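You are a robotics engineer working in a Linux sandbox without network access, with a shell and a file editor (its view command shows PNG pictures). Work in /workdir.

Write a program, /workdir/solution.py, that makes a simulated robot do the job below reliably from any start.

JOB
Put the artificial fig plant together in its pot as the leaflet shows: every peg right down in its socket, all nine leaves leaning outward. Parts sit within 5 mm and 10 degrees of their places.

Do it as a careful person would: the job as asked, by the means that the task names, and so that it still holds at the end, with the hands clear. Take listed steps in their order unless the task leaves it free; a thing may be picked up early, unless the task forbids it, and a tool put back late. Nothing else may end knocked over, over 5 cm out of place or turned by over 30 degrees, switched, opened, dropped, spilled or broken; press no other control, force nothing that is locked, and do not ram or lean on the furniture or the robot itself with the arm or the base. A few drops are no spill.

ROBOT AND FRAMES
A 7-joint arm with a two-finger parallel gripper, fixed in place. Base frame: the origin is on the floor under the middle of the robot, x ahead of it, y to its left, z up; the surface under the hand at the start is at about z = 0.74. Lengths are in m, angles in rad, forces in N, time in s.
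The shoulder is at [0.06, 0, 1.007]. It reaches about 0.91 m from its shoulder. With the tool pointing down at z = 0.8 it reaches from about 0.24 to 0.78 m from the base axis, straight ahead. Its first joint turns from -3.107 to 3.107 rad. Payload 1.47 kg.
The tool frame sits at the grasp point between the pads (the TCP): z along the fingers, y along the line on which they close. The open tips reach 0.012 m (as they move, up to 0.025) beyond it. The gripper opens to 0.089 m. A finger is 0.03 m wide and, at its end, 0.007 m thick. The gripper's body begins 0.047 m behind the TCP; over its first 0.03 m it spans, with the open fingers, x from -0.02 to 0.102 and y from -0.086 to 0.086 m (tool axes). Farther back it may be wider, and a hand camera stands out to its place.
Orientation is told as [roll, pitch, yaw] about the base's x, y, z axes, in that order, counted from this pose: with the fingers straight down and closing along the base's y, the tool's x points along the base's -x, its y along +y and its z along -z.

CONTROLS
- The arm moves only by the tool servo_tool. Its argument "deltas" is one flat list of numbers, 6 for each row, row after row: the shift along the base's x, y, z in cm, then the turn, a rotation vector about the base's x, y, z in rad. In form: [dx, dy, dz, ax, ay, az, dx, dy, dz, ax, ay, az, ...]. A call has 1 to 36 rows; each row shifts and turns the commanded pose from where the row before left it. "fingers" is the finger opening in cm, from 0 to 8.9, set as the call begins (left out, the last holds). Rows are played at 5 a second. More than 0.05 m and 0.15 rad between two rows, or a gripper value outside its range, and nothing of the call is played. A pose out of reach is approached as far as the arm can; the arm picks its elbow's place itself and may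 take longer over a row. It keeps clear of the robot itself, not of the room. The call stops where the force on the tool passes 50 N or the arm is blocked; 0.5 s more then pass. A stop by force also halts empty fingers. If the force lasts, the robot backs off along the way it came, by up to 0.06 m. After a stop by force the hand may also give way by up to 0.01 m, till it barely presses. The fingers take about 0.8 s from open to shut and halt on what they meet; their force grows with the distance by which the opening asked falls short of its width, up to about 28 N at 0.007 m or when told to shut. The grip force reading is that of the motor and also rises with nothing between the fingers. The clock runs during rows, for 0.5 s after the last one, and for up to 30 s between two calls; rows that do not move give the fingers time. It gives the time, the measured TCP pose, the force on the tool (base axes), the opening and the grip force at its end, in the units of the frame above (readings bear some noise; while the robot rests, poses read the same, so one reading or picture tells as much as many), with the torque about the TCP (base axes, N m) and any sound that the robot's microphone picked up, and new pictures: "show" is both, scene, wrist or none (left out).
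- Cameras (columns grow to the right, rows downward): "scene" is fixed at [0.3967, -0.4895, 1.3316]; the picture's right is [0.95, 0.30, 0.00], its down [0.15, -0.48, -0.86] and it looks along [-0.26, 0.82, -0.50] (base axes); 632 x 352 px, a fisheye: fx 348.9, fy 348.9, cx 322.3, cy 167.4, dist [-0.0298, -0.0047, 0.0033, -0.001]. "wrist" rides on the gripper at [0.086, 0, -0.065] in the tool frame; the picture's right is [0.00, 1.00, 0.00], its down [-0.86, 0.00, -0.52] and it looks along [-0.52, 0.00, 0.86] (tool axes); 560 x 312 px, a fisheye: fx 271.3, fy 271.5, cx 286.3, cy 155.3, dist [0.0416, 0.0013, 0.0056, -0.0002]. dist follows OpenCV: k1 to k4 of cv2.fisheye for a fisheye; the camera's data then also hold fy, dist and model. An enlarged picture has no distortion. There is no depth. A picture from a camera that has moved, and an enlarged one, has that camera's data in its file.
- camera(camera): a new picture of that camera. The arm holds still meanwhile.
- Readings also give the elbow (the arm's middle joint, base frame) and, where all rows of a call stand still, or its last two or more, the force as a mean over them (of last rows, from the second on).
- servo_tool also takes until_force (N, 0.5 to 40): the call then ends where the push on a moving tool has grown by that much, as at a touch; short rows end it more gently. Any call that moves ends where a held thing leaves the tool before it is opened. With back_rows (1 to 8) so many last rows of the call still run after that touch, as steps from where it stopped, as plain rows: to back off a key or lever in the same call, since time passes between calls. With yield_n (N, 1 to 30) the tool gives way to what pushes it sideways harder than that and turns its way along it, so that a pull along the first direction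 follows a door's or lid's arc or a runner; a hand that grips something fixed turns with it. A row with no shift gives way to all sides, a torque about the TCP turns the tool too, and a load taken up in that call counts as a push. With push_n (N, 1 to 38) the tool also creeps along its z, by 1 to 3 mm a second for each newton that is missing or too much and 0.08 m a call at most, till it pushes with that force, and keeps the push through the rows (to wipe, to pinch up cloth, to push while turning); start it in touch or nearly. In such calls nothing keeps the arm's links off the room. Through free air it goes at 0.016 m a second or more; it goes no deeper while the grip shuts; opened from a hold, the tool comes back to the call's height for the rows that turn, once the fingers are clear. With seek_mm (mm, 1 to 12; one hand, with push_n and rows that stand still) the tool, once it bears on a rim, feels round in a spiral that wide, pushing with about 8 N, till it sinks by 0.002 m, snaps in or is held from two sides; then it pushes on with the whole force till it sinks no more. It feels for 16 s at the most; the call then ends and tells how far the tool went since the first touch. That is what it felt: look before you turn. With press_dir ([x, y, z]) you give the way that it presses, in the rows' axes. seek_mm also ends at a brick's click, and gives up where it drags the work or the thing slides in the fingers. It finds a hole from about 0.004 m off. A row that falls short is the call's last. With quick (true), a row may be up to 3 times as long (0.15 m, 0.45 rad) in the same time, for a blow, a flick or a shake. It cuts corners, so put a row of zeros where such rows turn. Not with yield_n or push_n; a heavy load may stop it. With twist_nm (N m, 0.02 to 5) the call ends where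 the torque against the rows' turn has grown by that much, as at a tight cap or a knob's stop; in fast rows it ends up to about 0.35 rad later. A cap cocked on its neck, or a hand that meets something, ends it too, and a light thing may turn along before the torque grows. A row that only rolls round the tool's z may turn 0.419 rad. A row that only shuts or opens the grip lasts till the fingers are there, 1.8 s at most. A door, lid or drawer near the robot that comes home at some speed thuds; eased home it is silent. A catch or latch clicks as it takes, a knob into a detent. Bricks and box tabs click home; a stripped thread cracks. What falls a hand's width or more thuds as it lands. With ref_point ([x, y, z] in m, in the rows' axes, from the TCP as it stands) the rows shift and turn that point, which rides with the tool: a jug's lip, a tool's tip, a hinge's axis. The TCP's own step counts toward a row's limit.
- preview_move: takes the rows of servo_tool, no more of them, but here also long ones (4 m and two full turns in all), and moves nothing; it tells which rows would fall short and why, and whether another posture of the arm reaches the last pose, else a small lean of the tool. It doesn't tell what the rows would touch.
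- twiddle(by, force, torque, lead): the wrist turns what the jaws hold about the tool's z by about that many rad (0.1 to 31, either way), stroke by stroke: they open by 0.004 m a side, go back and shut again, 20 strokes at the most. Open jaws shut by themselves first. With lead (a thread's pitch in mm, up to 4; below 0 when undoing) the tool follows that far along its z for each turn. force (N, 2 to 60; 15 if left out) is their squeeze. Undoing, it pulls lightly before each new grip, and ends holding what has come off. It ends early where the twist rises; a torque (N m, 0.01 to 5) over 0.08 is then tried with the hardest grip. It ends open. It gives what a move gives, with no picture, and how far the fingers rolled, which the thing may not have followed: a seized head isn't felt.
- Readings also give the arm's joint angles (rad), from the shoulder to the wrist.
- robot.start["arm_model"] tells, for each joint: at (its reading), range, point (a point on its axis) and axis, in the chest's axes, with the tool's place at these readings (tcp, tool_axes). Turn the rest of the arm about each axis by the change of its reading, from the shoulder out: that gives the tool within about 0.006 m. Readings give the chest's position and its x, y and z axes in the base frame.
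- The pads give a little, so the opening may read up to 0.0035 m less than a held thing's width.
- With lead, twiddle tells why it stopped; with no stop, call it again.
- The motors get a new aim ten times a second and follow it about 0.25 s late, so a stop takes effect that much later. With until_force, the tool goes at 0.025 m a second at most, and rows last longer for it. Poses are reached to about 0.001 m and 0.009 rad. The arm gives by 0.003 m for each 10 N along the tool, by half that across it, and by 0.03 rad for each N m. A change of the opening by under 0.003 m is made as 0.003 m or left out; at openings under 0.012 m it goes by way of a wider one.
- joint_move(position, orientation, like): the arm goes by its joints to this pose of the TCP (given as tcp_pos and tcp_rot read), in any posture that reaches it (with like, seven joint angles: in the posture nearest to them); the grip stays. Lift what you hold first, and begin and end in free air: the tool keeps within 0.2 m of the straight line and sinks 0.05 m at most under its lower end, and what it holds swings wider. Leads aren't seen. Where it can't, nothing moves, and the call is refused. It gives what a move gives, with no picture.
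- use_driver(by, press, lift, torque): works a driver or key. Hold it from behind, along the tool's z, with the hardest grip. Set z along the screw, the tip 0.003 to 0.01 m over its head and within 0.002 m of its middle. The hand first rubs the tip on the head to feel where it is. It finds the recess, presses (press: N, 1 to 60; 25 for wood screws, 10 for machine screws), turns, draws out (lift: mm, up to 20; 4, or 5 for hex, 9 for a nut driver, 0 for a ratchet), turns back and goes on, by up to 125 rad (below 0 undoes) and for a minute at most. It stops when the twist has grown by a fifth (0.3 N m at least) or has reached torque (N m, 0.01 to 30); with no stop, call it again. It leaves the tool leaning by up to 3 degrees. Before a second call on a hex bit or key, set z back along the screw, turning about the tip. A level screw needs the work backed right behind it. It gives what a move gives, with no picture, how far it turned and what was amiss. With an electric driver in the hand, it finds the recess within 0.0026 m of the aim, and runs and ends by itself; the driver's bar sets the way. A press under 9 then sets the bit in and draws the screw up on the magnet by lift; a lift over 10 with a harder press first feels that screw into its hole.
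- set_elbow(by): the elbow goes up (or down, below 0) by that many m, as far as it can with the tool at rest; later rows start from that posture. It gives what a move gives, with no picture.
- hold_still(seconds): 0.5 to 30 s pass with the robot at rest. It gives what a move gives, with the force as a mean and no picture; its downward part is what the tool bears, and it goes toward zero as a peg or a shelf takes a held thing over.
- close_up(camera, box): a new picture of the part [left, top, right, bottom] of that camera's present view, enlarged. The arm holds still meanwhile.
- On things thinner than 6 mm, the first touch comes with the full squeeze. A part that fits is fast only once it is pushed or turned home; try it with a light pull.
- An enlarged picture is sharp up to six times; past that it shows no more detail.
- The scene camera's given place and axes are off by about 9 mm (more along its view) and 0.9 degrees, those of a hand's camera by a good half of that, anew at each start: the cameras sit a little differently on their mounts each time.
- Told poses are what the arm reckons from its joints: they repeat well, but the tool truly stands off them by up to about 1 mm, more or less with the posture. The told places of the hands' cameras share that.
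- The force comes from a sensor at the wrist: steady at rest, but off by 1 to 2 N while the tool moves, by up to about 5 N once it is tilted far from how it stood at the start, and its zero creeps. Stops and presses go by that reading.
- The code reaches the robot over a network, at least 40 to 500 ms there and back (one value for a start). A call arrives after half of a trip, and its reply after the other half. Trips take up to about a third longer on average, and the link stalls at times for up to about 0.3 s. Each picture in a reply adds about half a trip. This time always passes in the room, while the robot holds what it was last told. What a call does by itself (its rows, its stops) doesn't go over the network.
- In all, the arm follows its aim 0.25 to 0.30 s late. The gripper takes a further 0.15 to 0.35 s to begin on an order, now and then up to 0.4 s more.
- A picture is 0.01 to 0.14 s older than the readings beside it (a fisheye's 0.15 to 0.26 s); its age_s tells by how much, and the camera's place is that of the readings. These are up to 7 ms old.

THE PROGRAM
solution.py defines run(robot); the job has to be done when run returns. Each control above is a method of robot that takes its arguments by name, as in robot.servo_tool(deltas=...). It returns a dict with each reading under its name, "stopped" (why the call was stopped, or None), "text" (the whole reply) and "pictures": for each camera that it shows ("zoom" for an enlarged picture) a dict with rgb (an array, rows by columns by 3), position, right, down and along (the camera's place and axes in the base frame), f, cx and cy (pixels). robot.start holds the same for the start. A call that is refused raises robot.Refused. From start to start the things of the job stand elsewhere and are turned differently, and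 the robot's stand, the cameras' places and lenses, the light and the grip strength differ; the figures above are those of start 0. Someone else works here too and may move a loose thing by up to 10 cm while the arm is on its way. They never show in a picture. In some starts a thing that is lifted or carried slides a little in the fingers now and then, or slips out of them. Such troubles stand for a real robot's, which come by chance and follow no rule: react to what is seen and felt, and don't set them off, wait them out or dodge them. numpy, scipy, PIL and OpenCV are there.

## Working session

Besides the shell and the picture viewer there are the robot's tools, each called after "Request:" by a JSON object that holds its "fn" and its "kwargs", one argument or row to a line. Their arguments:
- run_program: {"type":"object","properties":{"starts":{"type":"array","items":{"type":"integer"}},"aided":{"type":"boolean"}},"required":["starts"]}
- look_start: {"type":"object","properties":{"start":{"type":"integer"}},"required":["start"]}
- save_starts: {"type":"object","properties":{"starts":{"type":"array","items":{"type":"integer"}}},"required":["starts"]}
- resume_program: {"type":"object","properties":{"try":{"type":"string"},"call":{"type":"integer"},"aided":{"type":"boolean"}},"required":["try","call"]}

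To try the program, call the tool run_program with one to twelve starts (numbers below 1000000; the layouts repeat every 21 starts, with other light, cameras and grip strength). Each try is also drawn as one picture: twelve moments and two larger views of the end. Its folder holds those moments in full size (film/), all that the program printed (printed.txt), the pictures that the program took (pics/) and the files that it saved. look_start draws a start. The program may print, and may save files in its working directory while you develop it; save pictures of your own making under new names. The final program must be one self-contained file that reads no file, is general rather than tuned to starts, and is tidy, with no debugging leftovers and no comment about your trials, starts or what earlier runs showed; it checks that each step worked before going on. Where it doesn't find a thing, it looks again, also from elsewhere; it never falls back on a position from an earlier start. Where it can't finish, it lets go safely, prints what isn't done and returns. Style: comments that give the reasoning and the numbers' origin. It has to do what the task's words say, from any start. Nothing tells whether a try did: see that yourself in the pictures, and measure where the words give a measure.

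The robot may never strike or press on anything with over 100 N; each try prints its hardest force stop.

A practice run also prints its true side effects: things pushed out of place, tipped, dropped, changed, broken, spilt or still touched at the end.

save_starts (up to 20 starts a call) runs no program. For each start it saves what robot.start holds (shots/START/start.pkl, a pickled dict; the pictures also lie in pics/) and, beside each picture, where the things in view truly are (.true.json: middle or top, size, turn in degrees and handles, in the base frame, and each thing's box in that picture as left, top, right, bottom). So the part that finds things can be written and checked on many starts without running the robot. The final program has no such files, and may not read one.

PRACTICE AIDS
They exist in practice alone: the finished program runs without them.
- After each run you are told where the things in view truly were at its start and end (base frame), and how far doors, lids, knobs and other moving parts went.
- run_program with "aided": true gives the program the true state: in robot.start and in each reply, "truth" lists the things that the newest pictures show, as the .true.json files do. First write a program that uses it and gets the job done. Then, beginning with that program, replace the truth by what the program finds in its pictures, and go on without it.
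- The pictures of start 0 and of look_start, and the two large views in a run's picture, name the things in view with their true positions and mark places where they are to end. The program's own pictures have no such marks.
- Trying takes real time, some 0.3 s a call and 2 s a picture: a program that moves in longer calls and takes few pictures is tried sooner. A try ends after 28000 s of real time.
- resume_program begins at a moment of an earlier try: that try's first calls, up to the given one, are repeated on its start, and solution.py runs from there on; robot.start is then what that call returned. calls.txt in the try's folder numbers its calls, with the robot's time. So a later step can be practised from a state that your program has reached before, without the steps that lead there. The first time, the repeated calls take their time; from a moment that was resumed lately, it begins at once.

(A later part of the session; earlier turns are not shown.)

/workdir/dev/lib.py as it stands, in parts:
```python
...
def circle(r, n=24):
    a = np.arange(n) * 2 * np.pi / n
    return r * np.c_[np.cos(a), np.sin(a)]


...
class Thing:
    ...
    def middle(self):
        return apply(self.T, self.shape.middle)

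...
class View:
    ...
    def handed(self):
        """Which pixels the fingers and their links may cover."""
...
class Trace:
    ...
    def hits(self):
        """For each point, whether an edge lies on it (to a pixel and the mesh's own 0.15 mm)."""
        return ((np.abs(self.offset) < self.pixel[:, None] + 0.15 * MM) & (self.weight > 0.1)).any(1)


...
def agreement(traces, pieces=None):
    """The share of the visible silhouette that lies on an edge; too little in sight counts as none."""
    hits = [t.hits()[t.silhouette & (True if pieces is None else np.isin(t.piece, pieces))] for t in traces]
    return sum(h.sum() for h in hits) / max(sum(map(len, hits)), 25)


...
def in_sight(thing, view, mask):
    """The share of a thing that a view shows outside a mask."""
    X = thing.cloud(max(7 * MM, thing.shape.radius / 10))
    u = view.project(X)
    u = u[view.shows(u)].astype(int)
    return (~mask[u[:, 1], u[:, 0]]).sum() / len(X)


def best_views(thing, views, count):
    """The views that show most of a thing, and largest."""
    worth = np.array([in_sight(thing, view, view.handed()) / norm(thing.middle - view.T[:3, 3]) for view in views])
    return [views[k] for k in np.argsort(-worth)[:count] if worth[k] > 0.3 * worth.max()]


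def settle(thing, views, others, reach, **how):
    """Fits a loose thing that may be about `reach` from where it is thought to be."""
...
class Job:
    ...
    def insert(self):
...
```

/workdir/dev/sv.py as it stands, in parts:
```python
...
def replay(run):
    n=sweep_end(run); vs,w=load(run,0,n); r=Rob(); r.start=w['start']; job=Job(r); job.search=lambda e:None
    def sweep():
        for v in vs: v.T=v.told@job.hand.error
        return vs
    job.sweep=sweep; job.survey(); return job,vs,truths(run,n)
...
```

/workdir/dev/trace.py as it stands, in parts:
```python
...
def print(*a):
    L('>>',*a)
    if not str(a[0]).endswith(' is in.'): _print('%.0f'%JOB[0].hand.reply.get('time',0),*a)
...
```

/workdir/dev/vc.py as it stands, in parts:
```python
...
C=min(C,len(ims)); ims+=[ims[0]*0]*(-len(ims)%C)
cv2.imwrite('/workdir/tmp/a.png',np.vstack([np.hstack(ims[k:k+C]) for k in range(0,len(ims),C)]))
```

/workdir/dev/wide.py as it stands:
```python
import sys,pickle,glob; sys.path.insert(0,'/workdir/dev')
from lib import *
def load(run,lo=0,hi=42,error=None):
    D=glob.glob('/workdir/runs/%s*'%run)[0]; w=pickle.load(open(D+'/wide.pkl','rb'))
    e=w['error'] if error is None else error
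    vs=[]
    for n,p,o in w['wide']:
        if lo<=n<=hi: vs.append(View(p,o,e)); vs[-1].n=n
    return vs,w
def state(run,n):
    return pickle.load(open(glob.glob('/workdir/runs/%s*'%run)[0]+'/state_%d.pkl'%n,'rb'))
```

```bash
cd /workdir && cat src/c_arm.py src/b_sight.py
```

```text
# ---------------------------------------------------------------- the arm

class Setback(Exception):
    """A step did not go as planned; the caller looks again and tries anew."""


class Joints:
    """The arm's kinematics, from robot.start['arm_model']."""
    SPARE = 0.08  # rad kept from each joint's end

    def __init__(self, start):
        model = start['arm_model']
        chest = pose(np.array(start['chest axes']).T, start['chest position'])
        self.zero = np.array(model['at'])
        self.low, self.high = np.array(model['range']).T + [[self.SPARE], [-self.SPARE]]
        self.points = apply(chest, np.array(model['point']))
        self.axes = unit(np.array(model['axis']) @ chest[:3, :3].T)
        self.tool = pose(told_pose(start)[:3, :3], apply(chest, np.array(model['tcp'])))
        self.barred = []  # tool poses that proved out of reach, mostly as the arm keeps clear of its own stand

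    def forward(self, q):
        """The tool's pose, and a point on each joint's axis with its direction."""
        R, t, points, axes = np.eye(3), np.zeros(3), [], []
        for point, axis, angle in zip(self.points, self.axes, q - self.zero):
            points.append(R @ point + t)
            axes.append(R @ axis)
            R = R @ rot(axis * angle)
            t = points[-1] - R @ point
        return pose(R, t) @ self.tool, np.array(points), np.array(axes)

    def solve(self, T):
        """Joint angles for a tool pose with the elbow up, or None."""
        if any(np.less(apart(T, barred), (0.05, 12 * DEG)).all() for barred in self.barred):
            return None
        q = np.array([bearing(T[:3, 3] - 0.25 * T[:3, 2] - self.points[1]), 0.2, 0, 1.7, 0, 1.3, 0])
        R = self.forward(q)[0][:3, :3]
        axis = np.cross(R[:, 2], T[:3, 2])
        R = rot(unit(axis) * np.arctan2(norm(axis), R[:, 2] @ T[:3, 2])) @ R
        q[6] = np.arctan2(T[:3, 0] @ R[:, 1], T[:3, 0] @ R[:, 0])
        found = self.track(T, q, 5)
        if found is None and abs(q[6]) > 2.4:  # near the last joint's end: try its other end
            found = self.track(T, np.r_[q[:6], -q[6]], 5)
        return found

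    def track(self, T, q, pulls=0):
        """Joint angles for a tool pose by the least change from q, as the servo takes them, or None. The first
        `pulls` steps also draw the elbow upright."""
        if norm(T[:3, 3] - 0.25 * T[:3, 2] - self.points[1]) > 0.74:  # the wrist is beyond the stretched arm
            return None
        q = np.clip(q, self.low, self.high)
        for count in range(40):
            now, points, axes = self.forward(q)
            miss = np.r_[T[:3, 3] - now[:3, 3], 0.3 * cv2.Rodrigues(T[:3, :3] @ now[:3, :3].T)[0][:, 0]]
            if norm(miss) < 0.5 * MM and count > pulls:
                return q
            J = np.r_[np.cross(axes, now[:3, 3] - points).T, 0.3 * axes.T]
            wish = np.array([0, 0, -0.4 * q[2] * (count < pulls), 0, 0, 0, 0])
            for _ in range(2):  # a joint at its end is left out and the others make up for it
                step = wish + J.T @ np.linalg.solve(J @ J.T + 1e-4 * np.eye(6), miss - J @ wish)
                stuck = (q >= self.high) & (step > 0) | (q <= self.low) & (step < 0)
                if not stuck.any():
                    break
                J[:, stuck] = 0
            q = np.clip(q + step * min(1, 0.5 / (np.abs(step).max() + 1e-9)), self.low, self.high)
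        return None

    def links(self, q):
        """Centres of balls, 0.06 m in radius, that cover the arm from the elbow to the wrist."""
        tool, points, axes = self.forward(q)
        bend = points[4] - axes[4] * ((points[4] - points[3]) @ axes[4])
        chain = [points[3], bend, points[4], apply(tool, UP * -0.25)]
        return np.concatenate([np.linspace(a, b, n) for a, b, n in zip(chain, chain[1:], (2, 7, 3))])


def told_pose(reply):
    return pose(Rotation.from_euler('xyz', reply['tcp_rot']).as_matrix() @ DOWN, reply['tcp_pos'])


def between(A, B, f):
    return pose(rot(rotvec(B[:3, :3] @ A[:3, :3].T) * f) @ A[:3, :3], A[:3, 3] + (B[:3, 3] - A[:3, 3]) * f)


def rows(poses):
    """The servo's rows that lead from each pose to the next."""
    return np.ravel([np.r_[(B[:3, 3] - A[:3, 3]) * 100, rotvec(B[:3, :3] @ A[:3, :3].T)]
                     for A, B in zip(poses, poses[1:])]).tolist()


class Hand:
    """Moves the tool and takes pictures. T is the tool's pose: the joint readings are coarse (0.7 mm), so it
    comes from the camera's place in the last picture and the shifts commanded since."""

    def __init__(self, robot):
        self.robot = robot
        self.joints = Joints(robot.start)
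        self.error = np.eye(4)
        self.lens = View(robot.start['pictures']['wrist'], robot.start['width'], self.error)
        self.reply, self.T = robot.start, self.lens.tool

    @property
    def opening(self):
        return self.reply['width']

    @property
    def q(self):
        return np.array(self.reply['joint angles'])

    @property
    def force(self):
        return np.array(self.reply['wrist_force'])

    def note(self, reply, aim):
        """Takes in a reply, and tells whether the tool got to its aim."""
        self.reply = reply
        distance, angle = apart(told_pose(reply), aim)
        arrived = not reply['stopped'] and distance < 4 * MM and angle < 0.03
        self.T = aim if arrived else told_pose(reply)
        return arrived

    def go(self, T, step=0.045, swing=0.14, rest=0, opening=None, **how):
        """Goes straight to a pose in rows of the servo, then stands for `rest` rows."""
        distance, angle = apart(self.T, T)
        count = int(np.ceil(max(distance / step, angle / swing) - 1e-6))
        poses = [between(self.T, T, k / count) for k in range(count)] + [T] * (rest + 1)
        if opening is not None:
            how['fingers'] = float(opening * 100)
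        for first in range(0, len(poses) - 1, 36):
            part = poses[first:first + 37]
            if not self.note(self.robot.servo_tool(deltas=rows(part), **how), part[-1]):
                return False
        return True

    def can_go(self, T):
        """Asks the robot, which knows its own body, whether the straight way to a pose stays in reach."""
        return 'fall short' not in self.robot.preview_move(deltas=rows([self.T, T]))['text']

    def grip(self, opening):
        self.go(self.T, rest=1, opening=opening)
        return self.opening

    def repose(self, T, q):
        """Goes to a pose by the joints, and ends in the posture q."""
        angles = Rotation.from_matrix(T[:3, :3] @ DOWN).as_euler('xyz')
        return self.note(self.robot.joint_move(position=T[:3, 3].tolist(), orientation=angles.tolist(),
                                               like=q.tolist()), T)

    def look(self, at=None, margin=0.0):
        """A wrist picture; enlarged round the points `at` (base frame) and `margin` metres more, if given."""
        if at is None:
            reply = self.robot.camera(camera='wrist')
        else:
            X = apply(inv(self.T @ MOUNT @ self.error), np.atleast_2d(at))
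            u = np.clip(self.lens.pixels(X), 0, self.lens.size)
            # Past six times (94 px of the fisheye picture) an enlargement shows no more detail.
            side = np.clip(np.ptp(u, axis=0).max() + 2 * margin / norm(X).min() * self.lens.f[0], 94, self.lens.size[1])
            corner = np.clip((u.min(0) + u.max(0) - side) / 2, 0, self.lens.size - side)
            reply = self.robot.close_up(camera='wrist', box=np.r_[corner, corner + side].astype(int).tolist())
        view = View(next(iter(reply['pictures'].values())), self.opening, self.error)
        self.T = view.tool
        return view

    def calibrate(self, views, sights=(), reach=14 * MM, renew=()):
        """Finds how the camera truly sits, from the fingers' outlines in the views and from upright things seen
        from several sides. sights: (thing, its views). The views in `renew` take on the result."""
        links = [(view, FINGER, lambda x, F=F: inv(MOUNT @ self.error @ twist(x[:6])) @ F, np.zeros((0, 3, 3)))
                 for view in views for F in view.fingers()]
        for k, (thing, its_views) in enumerate(sights, 1):
            links += [(view, thing.shape, lambda x, told=view.told, T=thing.T, k=k:
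                       inv(told @ self.error @ twist(x[:6])) @ T @ twist(x[6 * k:6 * k + 6]), view.screen([]))
                      for view in its_views]
        # The mount is off by about 6 mm and half a degree; the fingers alone leave 2 mm of that.
        sigma = [2 if sights else 6] * 3 + [0.5] * 3 + [3, 3, 3, 0.1, 0.1, 1] * len(sights)
        x, traces = align(links, np.multiply(sigma, ([MM] * 3 + [DEG] * 3) * (len(sights) + 1)), reach,
                          starts=16 if sights else 300, count=400)
        self.error = self.error @ twist(x[:6])
        for k, (thing, _) in enumerate(sights, 1):
            thing.T = thing.T @ twist(x[6 * k:6 * k + 6])
        for view in renew:
            view.T, view.cover = view.told @ self.error, None
        return agreement(traces)


def viewpoint(target, distance, heading, slant, above=0.0):
    """The tool's pose that puts the camera at a distance from a target, facing along `heading` and `slant` from
    straight down, with the target `above` rad from the picture's middle towards the fingers."""
    R = (turn(z=heading) @ turn(y=above + 31.13 * DEG - slant))[:3, :3] @ DOWN
    ray = np.array([np.cos(heading) * np.sin(slant), np.sin(heading) * np.sin(slant), -np.cos(slant)])
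    return pose(R, target - ray * distance - R @ MOUNT[:3, 3])


# ---------------------------------------------------------------- pictures and outline fitting

# Where the wrist camera is said to sit on the tool. It is truly some millimetres off; see Hand.calibrate.
MOUNT = pose(rot((0, -31.13 * DEG, 0)) @ rot((0, 0, np.pi / 2)), (0.086, 0, -0.065))


def sample(image, u):
    return cv2.remap(image, u[..., 0].astype(np.float32), u[..., 1].astype(np.float32), cv2.INTER_LINEAR,
                     borderMode=cv2.BORDER_REPLICATE)


class View:
    """A wrist picture with its lens, the camera's pose and the opening of the fingers that show in it."""

    def __init__(self, picture, opening, error):
        u, _, v = np.linalg.svd(np.array([picture['right'], picture['down'], picture['along']]).T)
        self.told = pose(u @ v, picture['position'])
        self.tool = self.told @ inv(MOUNT)
        self.T = self.told @ error
        self.opening, self.cover = opening, None
        self.f = np.array([picture['f'], picture.get('fy', picture['f'])])
        self.centre = np.array([picture['cx'], picture['cy']])
        self.dist = picture.get('dist')
        self.rgb = np.asarray(picture['rgb'])[..., :3]
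        self.size = np.array(self.rgb.shape[1::-1])
        # The square root gives edges in the shade about as much weight as those in the light.
        self.soft = cv2.GaussianBlur(np.sqrt(self.rgb.astype(np.float32) / 255), (0, 0), 0.8)

    def pixels(self, X):
        """Camera axes to pixels."""
        if self.dist is None:
            return X[..., :2] / np.maximum(X[..., 2:], 1e-4) * self.f + self.centre
        r = np.hypot(X[..., 0], X[..., 1]) + 1e-12
        t = np.arctan2(r, X[..., 2])
        k, t2 = self.dist, t * t
        bent = t * (1 + t2 * (k[0] + t2 * (k[1] + t2 * (k[2] + t2 * k[3]))))
        return X[..., :2] * (bent / r)[..., None] * self.f + self.centre

    def project(self, X):
        return self.pixels(apply(inv(self.T), X))

    def shows(self, u, margin=3):
        return ((u > margin) & (u < self.size - 1 - margin)).all(-1)

    def fingers(self):
        """The poses of the two fingers in the tool's axes."""
        return [turn(z=a) @ shift(0, self.opening / 2, tip_reach(self.opening)) for a in (0, np.pi)]

    def handed(self):
        """Which pixels the fingers and their links may cover."""
        if self.cover is None:
            self.cover = np.zeros(self.rgb.shape[:2], np.uint8)
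            signs = np.array([(x, y, z) for x in (-1, 1) for y in (-1, 1) for z in (-1, 1)])
            for middle, half, rounding, _ in list(zip(*hand_boxes(self.opening)))[:7]:
                for side in (-1, 1):
                    corners = (middle + signs * (half + rounding * np.array([1, 0, 1]) + 1.5 * MM)) * (1, side, 1)
                    cv2.fillConvexPoly(self.cover, cv2.convexHull(self.project(apply(self.tool, corners)).astype(np.int32)), 1)
        return self.cover > 0

    def covered(self, things):
        """Which pixels of a fisheye picture these things take up."""
        mask = np.zeros(self.rgb.shape[:2], np.uint8)
        for thing in things:
            u = self.project(thing.cloud(2.5 * MM))
            u = u[self.shows(u, 0)].round().astype(int)
            mask[u[:, 1], u[:, 0]] = 1
        return cv2.dilate(mask, np.ones((5, 5))) > 0

    def screen(self, things):
        """Triangles (camera axes) of the hand and of these things: what may stand in front of an edge."""
        placed = [(FINGER, self.tool @ F) for F in self.fingers()] + [(links_shape(self.opening), self.tool)]
        placed += [(t.shape, t.T) for t in things]
        return np.concatenate([apply(inv(self.T) @ T, shape.facing(apply(inv(T), self.T[:3, 3])))
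                               for shape, T in placed])


def hidden(X, tris):
    """Which points lie behind a triangle (all in camera axes)."""
    tris = tris[(tris[:, :, 2] > 0.003).all(1)]
    flat, spots = tris[..., :2] / tris[..., 2:], X[:, :2] / np.maximum(X[:, 2:], 1e-4)
    tris = tris[((flat.max(1) >= spots.min(0)) & (flat.min(1) <= spots.max(0))).all(1)]
    a, b, c = tris[:, 0], tris[:, 1], tris[:, 2]
    normal = np.cross(b - a, c - a)
    depth = (normal * a).sum(1)
    rays = X.astype(np.float32)

    def along(v):
        return rays @ (v * np.sign(depth)[:, None]).astype(np.float32).T

    within = (along(np.cross(a, b)) > 0) & (along(np.cross(b, c)) > 0) & (along(np.cross(c, a)) > 0)
    nearly = (1 - 0.3 * MM / norm(X))[:, None].astype(np.float32)  # an edge does not hide itself
    return (within & (along(normal) * nearly > np.abs(depth).astype(np.float32))).any(1)


class Trace:
    """A mesh's visible outline in one view, with the picture's edges that lie across it within `reach`."""
    PEAKS = 5

    def __init__(self, view, shape, C, screen, reach, count):
        eye = inv(C)[:3, 3]
        points, along, silhouette, piece = shape.outline(eye, count)
        X = apply(C, points)
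        keep = view.shows(view.pixels(X)) & (X[:, 2] > 0.01)
        if keep.any():
            keep[keep] = ~hidden(X[keep], np.concatenate([apply(C, shape.facing(eye)), screen]))
        self.view, self.points, self.silhouette, self.piece = view, points[keep], silhouette[keep], piece[keep]
        if not keep.any():
            return
        X = X[keep]
        self.u = view.pixels(X)
        tangent = unit(view.pixels(X + along[keep] @ C[:3, :3].T * 1e-4) - self.u)
        self.normal = np.c_[-tangent[:, 1], tangent[:, 0]]
        self.pixel = norm(X) / view.f[0]  # metres per pixel
        span = int(np.clip(reach / np.median(self.pixel), 3, 90)) + 2
        s = np.arange(-span, span + 1.0)
        line = self.u[:, None] + self.normal[:, None] * s[:, None]
        profile = sum(sample(view.soft, line + tangent[:, None] * aside) for aside in (-1.5, 0, 1.5)) / 3
        slope = norm(profile[:, 2:] - profile[:, :-2])
        peak = np.where((slope[:, 1:-1] >= slope[:, :-2]) & (slope[:, 1:-1] > slope[:, 2:]), slope[:, 1:-1], 0)
        j = np.argsort(-peak, axis=1)[:, :self.PEAKS]
        a, b, c = (np.take_along_axis(slope, j + k, 1) for k in range(3))
        between = np.clip(0.5 * (a - c) / np.minimum(a - 2 * b + c, -1e-9), -1, 1)
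        self.offset = (s[j + 2] + between) * self.pixel[:, None]
        # Grain gives slopes of about 0.01; a clear edge 0.04 and more.
        height = np.take_along_axis(peak, j, 1)
        self.weight = np.clip((height - 0.012) / 0.03, 0, 1) * (0.6 + 0.4 * np.minimum(height / 0.15, 1))

    def hits(self):
        """For each point, whether an edge lies on it (to a pixel and the mesh's own 0.15 mm)."""
        return ((np.abs(self.offset) < self.pixel[:, None] + 0.15 * MM) & (self.weight > 0.1)).any(1)


def align(links, sigma, reach, starts=60, count=700):
    """Finds the parameters that lay meshes on the edges in pictures.

    links: (view, shape, place, screen), where place(x) gives the mesh's pose in the camera's axes.
    sigma: how far each parameter may be from zero. reach: how far an outline may be from its edge at first.
    Each round shares every outline point out among the edges near it and solves for x, with a narrowing
    sense of "near". The first round sets out from many guesses, as wood grain and veins make false edges.
    Returns x and the traces at x.
    """
    random = np.random.default_rng(0)
    sigma = np.asarray(sigma, float)
    x = np.zeros(len(sigma))
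    reaches = [reach] + [r for r in (reach / 2, 2.5 * MM, 1 * MM) if r < 0.7 * reach and r <= max(reach / 2, MM)]
    for reach in reaches + [0]:
        traces = [(Trace(view, shape, place(x), screen, reach, count), place) for view, shape, place, screen in links]
        traces = [(t, place) for t, place in traces if len(t.points)]
        if not traces or not reach:
            break
        J = np.concatenate([np.stack([
            ((t.view.pixels(apply(place(x + step), t.points)) - t.u) * t.normal).sum(1) * t.pixel * 1e3
            for step in np.diag(sigma) * 1e-3], 1) for t, place in traces])
        offset, weight, pixel = (np.concatenate([getattr(t, name) for t, _ in traces])
                                 for name in ('offset', 'weight', 'pixel'))
        floor = 0.5 * pixel + 0.05 * MM
        z = random.normal(size=(starts, len(x)))
        z *= np.minimum(1, 0.6 * reach / (np.sqrt(((z @ J.T) ** 2).mean(1)) + 1e-9))[:, None]
        z[0] = 0
        pairs = (J[:, :, None] * J[:, None]).reshape(len(J), -1)
        for near in np.geomspace(reach / (4 if starts > 1 else 2.5), reach / 12, 7):
            spread = np.maximum(near, floor)
            miss = (offset - (z @ J.T)[..., None]) / spread[:, None]
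            share = weight * np.exp(-0.5 * np.minimum(miss * miss, 60))
            # Neighbouring points err together, so about one in ten counts as a measurement.
            trust = 0.1 / (share.sum(2) + 0.2) / (0.5 * spread + 0.5 * floor) ** 2
            A = ((trust * share.sum(2)) @ pairs).reshape(len(z), len(x), len(x)) + np.eye(len(x))
            z = np.linalg.solve(A, ((trust * (share * offset).sum(2)) @ J - x / sigma)[..., None])[..., 0]
        score = share.max(2).sum(1) - 0.003 * len(J) * ((z + x / sigma) ** 2).sum(1)
        x = x + z[score.argmax()] * sigma
        starts = max(1, starts // 8)
    return x, [t for t, _ in traces]


def agreement(traces, pieces=None):
    """The share of the visible silhouette that lies on an edge; too little in sight counts as none."""
    hits = [t.hits()[t.silhouette & (True if pieces is None else np.isin(t.piece, pieces))] for t in traces]
    return sum(h.sum() for h in hits) / max(sum(map(len, hits)), 25)


def fit(thing, views, others, sigma, reach, pivot=None, riders=(), **how):
    """Moves a thing's pose onto its outline in the views, and returns the agreement.

    sigma: shifts (mm) and turns (degrees) that are likely, along and about the axes of `pivot` (a pose in
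    the thing's axes; its middle if left out). riders: things on it, whose outlines count too; they are not moved.
    """
    pivot = pose(p=thing.shape.middle) if pivot is None else pivot
    before = thing.T @ pivot

    def place(k, C, after, x):  # the arm's poses err by up to 1 mm, so all views but the last may shift a little
        return shift(*x[6 + 2 * k:8 + 2 * k]) @ C @ twist(x[:6]) @ after

    links = [(view, piece.shape, functools.partial(place, k, inv(view.T) @ before, inv(before) @ piece.T),
              view.screen([t for t in others if t is not piece and may_hide(t, piece, view)]))
             for k, view in enumerate(views) for piece in [thing, *riders]]
    sigma = np.r_[np.multiply(sigma, [MM] * 3 + [DEG] * 3), np.full(2 * len(views) - 2, 0.5 * MM)]
    x, thing.traces = align(links, sigma, reach, **how)
    thing.T = before @ twist(x[:6]) @ inv(pivot)
    return agreement(thing.traces)


def refit(thing, views, others, tries, pivot=None):
    """Like fit, with ever wider tries (sigma, reach) until one agrees well. A wider one has to be clearly better."""
    start, results = thing.T, []
    for sigma, reach in tries:
        thing.T = start
        results.append((fit(thing, views, others, sigma, reach, pivot), thing.T))
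        if results[-1][0] > 0.8:
            break
    agrees, thing.T = results[np.argmax([a - 0.08 * k for k, (a, _) in enumerate(results)])]
    return agrees


def may_hide(front, back, view):
    a, b = front.middle - view.T[:3, 3], back.middle - view.T[:3, 3]
    nearest = b * np.clip(a @ b / (b @ b), 0, 1)
    return norm(a - nearest) < front.shape.radius + back.shape.radius
```

```bash
cd /workdir && cat dev/dry.py dev/sv.py; cat dev/aid.py dev/trace.py
```

```text
import sys,time,pickle,glob; sys.path.insert(0,'/workdir/dev')
sys.argv,ARG=sys.argv[:1],sys.argv[1:]; __name__='x'
exec(open('tmp/top.py').read())
SURV={int(f.split('start')[1].split('/')[0]):f for f in sorted(glob.glob('/workdir/runs/01[0-3]*/survey.pkl'))}
def desc(p):
    G=p.grasp.G; z=-G[:3,2]; y=G[:3,1]; psi=np.degrees(np.arctan2(-y[0],y[1])); zz=turn(z=-psi*DEG)[:3,:3]@z; beta=np.degrees(np.arctan2(-zz[0],zz[2]))
    return '%.1f(s%d p%d)'%(p.cost,round(psi),round(beta))
def world(s):
    things,hull,err=loadf(s); J=Joints(pickle.load(open(SURV[s],'rb'))['start']); return things,hull,Planner(J,0.74,hull[:,0]*MM)
def dry(things,P):
    plant=Plant([t for t in things if t.kind=='pot'][0]); out=[]
    try:
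      for kind,size in STEPS:
        if not any((t.kind,t.size)==(kind,size) and t not in plant.parts for t in things): raise Setback('missing')
        for k in range(12):
            o=Order(P,plant,things); part,go=o.next(kind,size)
            if go=='push':
                sh=P.push(part,o.without(part)); out.append('{push '+part.name+'}'); part.parked+=1
                if sh is None: raise Setback('no drag')
                part.T=shift(*(sh[1]-sh[0])[:3,3]*0.8)@part.T; part.parked=0; continue
            if go=='in':
                p=o.into_plant(part); seat=inv(plant.base(part).T)@p.end
                if p.cost>3: out.append(part.name[:1]+part.kind[0].upper()+desc(p))
                part.T=p.end@turn(y=DROOP*(part.kind=='leaf')); plant.attach(part,seat); break
            p=o.aside(part)
            E=P.parking(part,p.grasp,o.without(part),lambda E:o.later(part,E)); out.append('['+part.name[:1]+part.kind[0].upper()+(desc(p) if p.cost>5 else '')+']')
            if E is None: raise Setback('no parking')
            ax=plant.pot.T[:2,3]; cr=lambda p: ax[0]*p[1]-ax[1]*p[0]>0
            out[-1]+='%.2f%s'%(inside(P.edge,E[:2,3]),'X' if cr(E[:2,3])!=cr(part.middle) else '')
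            part.T=settled(part,E); part.parked+=1
    except Setback as e: out.append('FAIL '+str(e))
    return plant,out
if ARG:
  ims=[]
  for s in eval(ARG[0]):
    things,hull,P=world(s); t0=time.time(); plant,out=dry(things,P)
    print(s,'%.0fs'%(time.time()-t0),*out,flush=True)
    if len(ARG)>1:
        print([(t.name,t.T[:3,3].round(3),round(lean(t.T)/DEG),t.parked) for t in things if t not in plant.parts and t.kind=='leaf']); ims.append(topview(things,hull,sc=500))
  if ims: mont(ims,2,950)
import sys,re,time; sys.path.insert(0,'/workdir/dev')
from wide import *
def truths(run,upto):
    out=[]
    for l in open(glob.glob('/workdir/runs/%s*'%run)[0]+'/log.txt'):
        m=re.search(r'#(\d+)\s+truth (.*) (\[.*\]) (\d+)',l)
        if m and int(m[1])<=upto: out.append((m[2].replace('plastic ','').replace(' piece','').replace('white plant ','').replace('stem ',''),np.array(eval(m[3])),int(m[4])))
    return out
def sweep_end(run):
    for l in open(glob.glob('/workdir/runs/%s*'%run)[0]+'/log.txt'):
        m=re.search(r'#(\d+) (SEARCH|GAUGE)',l)
        if m: return int(m[1])
class Rob: pass
def replay(run):
    n=sweep_end(run); vs,w=load(run,0,n); r=Rob(); r.start=w['start']; job=Job(r); job.search=lambda e:None
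    def sweep():
        for v in vs: v.T=v.told@job.hand.error
        return vs
    job.sweep=sweep; job.survey(); return job,vs,truths(run,n)
if __name__=='__main__':
    for run in sys.argv[1:]:
        t0=time.time(); job,vs,tr=replay(run); bad=[]
        for name,c,tilt in tr:
            d=min([norm((t.middle-c)[:2 if name in('leaflet',) else 3]) for t in job.things if t.name==name]+[9])
            if d>(0.012 if 'trunk' in name or name=='leaflet' else 0.006): bad.append('%s %s %s'%(name,c[:2],'MISSING' if d>0.1 else '%.0fmm'%(d/MM)))
        print(run,len(vs),'views %.0fs'%(time.time()-t0),'edge',job.scene.edge.min(0).round(2),job.scene.edge.max(0).round(2),bad,'weak',[(t.name,round(t.agreement,2)) for t in job.things if t.agreement<0.65],flush=True)
# ---- development helpers
import pickle, time, os
def overlay(view,traces,z=1,flip=True):
    im=cv2.resize((255*(view.rgb/255.)**0.75).astype(np.uint8),None,fx=z,fy=z,interpolation=cv2.INTER_CUBIC)
    for t in traces:
        if t.view is view:
            for u,h in zip(t.u,t.hits()):
                x,y=np.round((u+0.5)*z-0.5).astype(int); im[y:y+2,x:x+2]=(255,255,0) if h else (255,0,0)
    return np.ascontiguousarray(im[::-1,::-1] if flip else im)
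NSHOT=[0]
def shot(name,view,things=()):
    NSHOT[0]+=1
    cv2.imwrite('v%03d_%s.jpg'%(NSHOT[0],name.replace(' ','_')),overlay(view,[t for th in things for t in getattr(th,'traces',[])])[...,::-1])
def six(T): return np.round(np.r_[T[:3,3]/MM,rotvec(T[:3,:3])/DEG],2).tolist()
def from_truth(t):
    n=t['name']; c=np.array(t['centre']); R=turn(z=t['yaw']*DEG)
    if 'leaflet' in n: return Thing('leaflet',None,shift(c[0],c[1],0.74)@R@turn(z=np.pi/2))
    if 'holder' in n: return Thing('holder',None,shift(c[0],c[1],0.74)@R@turn(z=np.pi/2))
    if 'pot' in n: return Thing('pot',None,shift(c[0],c[1],0.74)@R@turn(z=60*DEG))
    if 'gravel' in n: return Thing('gravel',None,shift(c[0],c[1],c[2]-0.008))
    if 'bud' in n: return Thing('bud',None,shift(c[0],c[1],c[2]-0.0185))
    if 'trunk' in n:
        th=Thing('trunk',LENGTHS.index(n.split()[0])); m=apply(turn(z=60*DEG),th.shape.corners); m=(m.min(0)+m.max(0))/2
        th.T=shift(*c)@R@shift(*-m)@turn(z=60*DEG); return th
    if 'leaf' in n:
        th=Thing('leaf',SIZES.index(n.split()[0])); th.T=shift(*c)@R@turn(y=t['tilt']*DEG)@shift(*-th.shape.middle); return th
# ---- development tracing: wraps the job's steps, logs fits and saves overlays
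import traceback, builtins
JOB=[None]; LOGF=open('log.txt','w'); TRUTH={}
def L(*a):
    j=JOB[0]; t=j.hand.reply.get('time',0) if j else 0
    LOGF.write('%6.1f #%d '%(t,NCALL[0])+' '.join(str(x) for x in a)+'\n'); LOGF.flush()
_print=print
def print(*a):
    L('>>',*a)
    if not str(a[0]).endswith(' is in.'): _print('%.0f'%JOB[0].hand.reply.get('time',0),*a)
NCALL=[0]; DEEP=[0]
_fit=fit
def fit(thing,views,others,sigma,reach,pivot=None,riders=(),**how):
    T0=thing.T; a=_fit(thing,views,others,sigma,reach,pivot,riders,**how)
    if not DEEP[0]:
        P=pose(p=thing.shape.middle) if pivot is None else pivot
        if thing.kind in('leaf','trunk','bud') and pivot is None: P=pose(p=UP*np.mean(handle(thing)[:2])*MM)
        L('   fit',thing.name,'r%.1f'%(reach/MM),'a %.2f'%a,[round(float(agreement([t])),2) for t in thing.traces] if len(views)>1 and not riders else '',six(inv(T0@P)@thing.T@P))
        v=views[-1]; v.tr=getattr(v,'tr',{}); v.tr[id(thing)]=thing.traces
        if not hasattr(v,'n'): NSHOT[0]+=1; v.n='v%03d_%d_%s_%s.jpg'%(NSHOT[0],NCALL[0],PHASE[0],thing.name.replace(' ','_'))
        cv2.imwrite(v.n,overlay(v,[t for tr in v.tr.values() for t in tr])[...,::-1],[1,80])
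    return a
PHASE=['']
def quiet(cls,name):
    f=getattr(cls,name)
    def g(*a,**k):
        DEEP[0]+=1
        try: return f(*a,**k)
        finally: DEEP[0]-=1
    setattr(cls,name,g)
quiet(Scene,'find'); quiet(Scene,'gone')
def gdesc(G):
    z=-G[:3,2]; y=G[:3,1]; psi=np.degrees(np.arctan2(-y[0],y[1])); zz=turn(z=-psi*DEG)[:3,:3]@z; return 'spin %.0f pitch %.0f'%(psi,np.degrees(np.arctan2(-zz[0],zz[2])))
def traced(name):
    f=getattr(Job,name)
    def g(self,*a,**k):
        PHASE[0]=name; t0=time.process_time(); L(name.upper(),*[x.name+' '+str(x.T[:3,3].round(3))+' tilt %.0f'%(lean(x.T)/DEG) if isinstance(x,Thing) else gdesc(x.G) if isinstance(x,Grasp) else '' if callable(x) else x for x in a])
        try: return f(self,*a,**k)
        finally:
            if name in('survey','search'): L('  things',*['%s %s %.0f;'%(t.name,t.middle.round(3),lean(t.T)/DEG) for t in self.things if not self.in_plant(t)],'missing',self.missing())
            if name in('survey','gauge'): L('  camera',six(self.hand.error),'table %.4f'%self.table)
            if name=='insert' and self.plant.parts: p=self.plant.parts[-1]; L('  sits',p.name,six(inv(p.seat)@p.sits),'lean %.1f'%(lean(p.T)/DEG))
            if name=='review': L('  reviewed',*['%s %s;'%(p.name,np.round(six(inv(p.seat)@p.sits),1).tolist()) for p in self.plant.parts])
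            if name=='gauge' and self.plant: L('  potyaw %.1f'%((bearing(self.plant.pot.T[:3,0])/DEG-60)%120),'true',POTYAW[0]%120)
            if name in('survey','search','gauge','insert','park','review'):
                pickle.dump(dump(self),open('state_%d.pkl'%NCALL[0],'wb'))
    setattr(Job,name,g)
_offset=Job.offset
def offset(self,reach):
    o=_offset(self,reach); L('   offset',np.round(o/MM,2).tolist(),'rot',np.round(six(inv(self.held.place)@self.held.T)[3:],1).tolist(),terr(self.held)); return o
def terr(part):
    c=[np.array(t['centre']) for t in SEEN[0] if part.name.split()[-1] in t['name']]
    if not c or part.kind!='leaf': return ''
    c=min(c,key=lambda c:norm(c-part.middle)); return 'terr %s'%np.round((apply(inv(part.T),c)-part.shape.middle)/MM,1).tolist()
SEEN=[[]]
Job.offset=offset
def dump(j):
    ix=lambda t:j.things.index(t)
    return dict(error=j.hand.error,table=j.table,white=j.scene.white,edge=j.scene.edge,things=[(t.kind,t.size,t.T,t.parked) for t in j.things],clues=j.clues,T=j.hand.T,
                doubt=j.doubt,held=j.held and (j.held.kind,j.held.size,j.grasp.G,j.bound_for_plant),plant=j.plant and (ix(j.plant.pot) if j.plant.pot in j.things else None,[(ix(p),p.seat) for p in j.plant.parts if p in j.things]))
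def restore(j,d):
    j.hand.error=d['error']; j.table=d['table']; s=j.scene=Scene.__new__(Scene); s.table,s.white,s.edge=d['table'],d['white'],d['edge']; s.things=[]; j.clues=d['clues']; j.doubt=d.get('doubt',False)
    for k,z,T,n in d['things']: s.things.append(Thing(k,z,T)); s.things[-1].parked=n
    if d['plant']:
        j.plant=Plant(s.things[d['plant'][0]]); j.planner=Planner(j.hand.joints,j.table,s.edge)
        for i,seat in d['plant'][1]: j.plant.attach(s.things[i],seat)
    if d['held']: k,z,G,b=d['held']; j.held=Thing(k,z,j.hand.T@inv(G)); j.grasp=j.gripped=Grasp(j.held,G); j.bound_for_plant=b
for n in ('survey','search','gauge','take','pinch','insert','park','let_go','lower','review','find_pot','push'): traced(n)
class Spy:
    def __init__(s,r):
        s.r=r; s.start=r.start; s.Refused=r.Refused
        if STATE:
            d=pickle.loads(STATE); s.now=r.servo_tool(deltas=[0]*6,show='wrist'); s.start=dict(d['start0'],pictures=s.now['pictures'],width=s.now['width']); NCALL[0]=d['call']+1
    def __getattr__(s,n):
        f=getattr(s.r,n)
        def g(**k):
            try: rep=f(**k)
            except s.Refused as e: L('   REFUSED',n,str(e)[:200],k); raise
            NCALL[0]+=1
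            if n in('servo_tool','joint_move'):
                L('  ',n[:5],len(k.get('deltas',()))//6,{a:round(b,2) for a,b in k.items() if a in('fingers','until_force')},'p',rep['tcp_pos'],'F',rep['wrist_force'],'w',rep['width'],(rep['stopped'] or '')[:60],rep.get('sound') or '','q',np.round(rep['joint angles'],2).tolist(),*(['like',np.round(np.subtract(rep['joint angles'],k['like']),2).tolist()] if 'like' in k else []))
                Q[0]=rep['joint angles']
            if n=='servo_tool':
                CMD[0]=None if rep['stopped'] or CMD[0] is None else CMD[0]+np.reshape(k['deltas'],(-1,6))[:,:3].sum(0)/100
            if n=='joint_move': CMD[0]=None
            if n=='preview_move' and 'every row' not in rep['text']: L('   PREVIEW',rep['text'][:200],'q',Q[0])
            if n in('camera','close_up'):
                pic=next(iter(rep['pictures'].values())); R=np.array([pic['right'],pic['down'],pic['along']]).T; p=(pose(R,pic['position'])@inv(MOUNT))[:3,3]
                if CMD[0] is None: CMD[0]=p; L('    @ reset')
                else: L('    @',np.round((p-CMD[0])/MM,2).tolist(),'aim',np.round((p-JOB[0].hand.T[:3,3])/MM,2).tolist())
            if n=='camera' and SAVE_WIDE: cv2.imwrite('w%04d.jpg'%NCALL[0],np.asarray(rep['pictures']['wrist']['rgb'])[::-1,::-1,::-1])
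            if n=='camera': WIDE.append((NCALL[0],rep['pictures']['wrist'],JOB[0].hand.opening))
            if rep.get('truth'): SEEN[0]=rep['truth']
            for t in rep.get('truth') or []:
                if 'pot' in t['name']: POTYAW[0]=t['yaw']
                LAST[t.get('id',t['name'])]=t
                old=TRUTH.setdefault(t['name'],[]); c=np.array(t['centre'])
                if not any(norm(c-o)<0.004 for o in old): old.append(c); L('      truth',t['name'],t['centre'],t.get('tilt'))
            return rep
        return g
Q=[0]; CMD=[None]; POTYAW=[0]; LAST={}; SAVE_WIDE=False; WIDE=[]; STATE=None; STOP=99
_Job=Job; _run=run
class Job(_Job):
    def __init__(self,robot):
        JOB[0]=self; _Job.__init__(self,robot)
        if STATE: self.hand.reply=robot.now; restore(self,pickle.loads(STATE))
    def advance(self):
        if 14-len(self.lacking)>=STOP: raise KeyboardInterrupt
        _Job.advance(self)
def run(robot):
    t0=time.process_time(); spy=Spy(robot); pickle.dump({k:v for k,v in spy.start.items() if k not in('pictures','truth','text')},open('start0.pkl','wb'))
    try: _run(spy)
    except KeyboardInterrupt: pass
    except Exception: L(traceback.format_exc()); _print(traceback.format_exc()[-900:])
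    _print('lacking',len(JOB[0].lacking),'cpu %.0f'%(time.process_time()-t0))
    pickle.dump(dict(wide=WIDE,start=robot.start,error=JOB[0].hand.error),open('wide.pkl','wb'))
```

```bash
cd /workdir && cat > tmp/a6.py <<'EOF'
import sys; sys.path.insert(0,'/workdir/dev')
from sv import *
import wide
job,vs,tr=replay(sys.argv[1])
print([t for t in tr if t[0]=='leaflet'])
lf=[t for t in job.things if t.kind=='leaflet']
print([(t.middle.round(3),t.agreement,t.score) for t in lf])
t=lf[0]
ch=best_views(t,vs,4); print(len(ch),[ (round(in_sight(t,v,v.handed()),2)) for v in ch])
a=settle(t,ch,job.things,0.002); print(a,[agreement([x]) for x in t.traces])
ims=[]
for v in ch:
    im=np.ascontiguousarray(cv2.resize(v.rgb,None,fx=1.5,fy=1.5))
    for x in t.traces:
        if x.view is v:
            for u,h in zip(x.u,x.hits()): cv2.circle(im,tuple((u*1.5).astype(int).tolist()),1,(255,255,0) if h else (255,0,0),-1)
    ims.append(im)
while len(ims)%2: ims.append(ims[0]*0)
cv2.imwrite('tmp/a.png',np.vstack([np.hstack(ims[i:i+2]) for i in range(0,len(ims),2)])[...,::-1])
EOF
python tmp/a6.py 026_start49
```

```text
[('leaflet', array([ 0.783, -0.217,  0.873]), 0)]
[(array([ 0.844, -0.284,  0.87 ]), np.float64(1.0), np.float64(0.3946516779927153))]
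3 [np.float64(0.79), np.float64(0.47), np.float64(0.37)]
0.9553571428571429 [np.float64(0.9553571428571429)]
```

View /workdir/tmp/a.png

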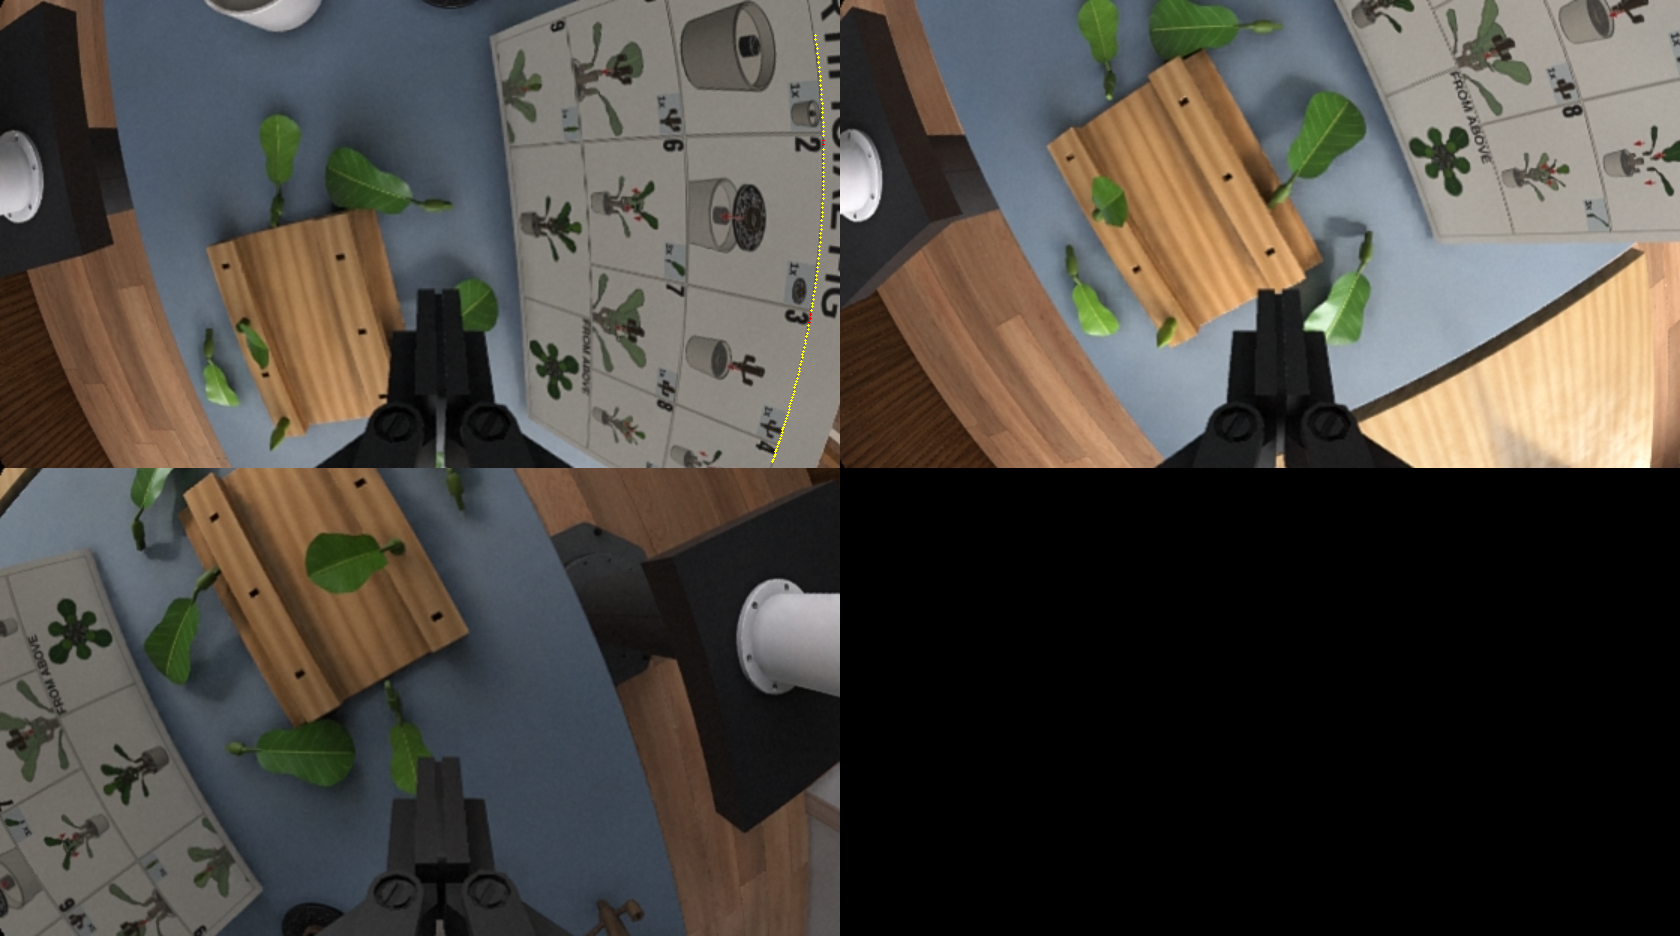

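```bash
cd /workdir && grep -n "def outline" -A42 src/a_geom.py; grep -n "leaflet" -B2 -A12 src/a_geom.py | sed -n 1,90p
```

```text
162:    def outline(self, eye, count):
163-        """Evenly spaced points on silhouettes and creases: places, directions, silhouette or not, piece."""
164-        side = np.einsum('ijk,ik->ij', self.normals, eye - self.edges.mean(1))
165-        silhouette = (side[:, 0] * side[:, 1] < 0) | self.rim
166-        i = np.flatnonzero((silhouette | self.crease & (side > 0).any(1)) & self.usable)
167-        step = self.edges[i, 1] - self.edges[i, 0]
168-        ends = np.cumsum(norm(step))
169-        t = (np.arange(count) + 0.5) * ends[-1] / count
170-        j = np.searchsorted(ends, t)
171-        along = unit(step[j])
172-        return self.edges[i[j], 1] - along * (ends[j] - t)[:, None], along, silhouette[i[j]], self.edge_piece[i[j]]
173-
174-    def cloud(self, gap, without=()):
175-        """Surface points about `gap` apart, leaving out the pieces named."""
176-        if (gap, without) not in self.clouds:
177-            tris = self.tris[~np.isin(self.tri_piece, without)]
178-            cuts = np.ceil(norm(tris - np.roll(tris, 1, 1)).max(1) / gap).astype(int) + 1
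179-            points = []
180-            for n in np.unique(cuts):
181-                share = np.array([(i, j, n - i - j) for i in range(n + 1) for j in range(n + 1 - i)]) / n
182-                points.append((share @ tris[cuts == n]).reshape(-1, 3))
183-            self.clouds[gap, without] = thinned(np.concatenate(points), gap)
184-        return self.clouds[gap, without]
185-
186-
187-def thinned(X, gap):
188-    cell = np.round(X / gap).astype(np.int64)
189-    return X[np.unique((cell[:, 0] * 8192 + cell[:, 1]) * 8192 + cell[:, 2], return_index=True)[1]]
190-
191-
192-# ---------------------------------------------------------------- the kit
193-# Sizes in mm, measured by fitting these meshes to enlarged pictures from several sides. A part's origin is the
194-# shoulder over its peg and z is the peg's axis; x points to a corner of a three-sided key, or to a leaf's blade.
195-
196-SIZES = ('large', 'medium', 'small')
197-LENGTHS = ('long', 'medium', 'short')
198-POT_RIM, POT_FLOOR, POT_BOSS = 87.5, 72.0, 88.5
199-TRUNK_HEIGHT = (64.5, 56.0, 47.45)
200-TRUNK_RADIUS = (10.38, 9.65, 8.94)
201-CUP_RADIUS = (35.0, 30.0, 25.0)  # how far the three leaf cups stand from the trunk's axis
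202-CUP_BEARING = (60, 0, 60)        # the keys make the tiers alternate
203-CUP_BELOW_TOP = 16.0
204-TRUNK_PEG, LEAF_PEG, BUD_PEG = 19.4, 14.9, 17.0
292-
293-
294:def leaflet_shape():
295-    """Pieces: a sheet that faces -x and leans back by 30 degrees, and the room taken by its prop."""
296-    shape = Shape([(np.array([[(x, -210, 2), (x, 210, 2)], [(57, -210, 265), (57, 210, 265)]], float), False)
297-                   for x in (-95, 96)])
298-    shape.usable = shape.edge_piece == 0
299-    return shape
300-
301-
302-# ---------------------------------------------------------------- the hand (mm, tool axes; measured in the same way)
303-
304-def finger_shape():
305-    """Pad, plate and rib of the finger on the +y side; the origin is the middle of its tip's inner edge."""
306-    def slab(half, z0, z1, r, y0, y1):
--
373-    """Something in the room: its kind, its size (0 to 2, where there are three), its mesh and its pose."""
374-    BUILD = dict(pot=pot_shape, gravel=gravel_shape, trunk=trunk_shape, leaf=leaf_shape, bud=bud_shape,
375:                 holder=holder_shape, leaflet=leaflet_shape)
376-    shapes = {}
377-
378-    def __init__(self, kind, size=None, T=None):
379-        if (kind, size) not in self.shapes:
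380-            self.shapes[kind, size] = self.BUILD[kind](*(() if size is None else (size,)))
381-        self.kind, self.size, self.T = kind, size, T
382-        self.parked = 0  # how often it has been set aside
383-        self.base = self.seat = None  # the thing that takes its peg, and its place in that thing's axes
384-
385-    @property
386-    def shape(self):
387-        return self.shapes[self.kind, self.size]
```

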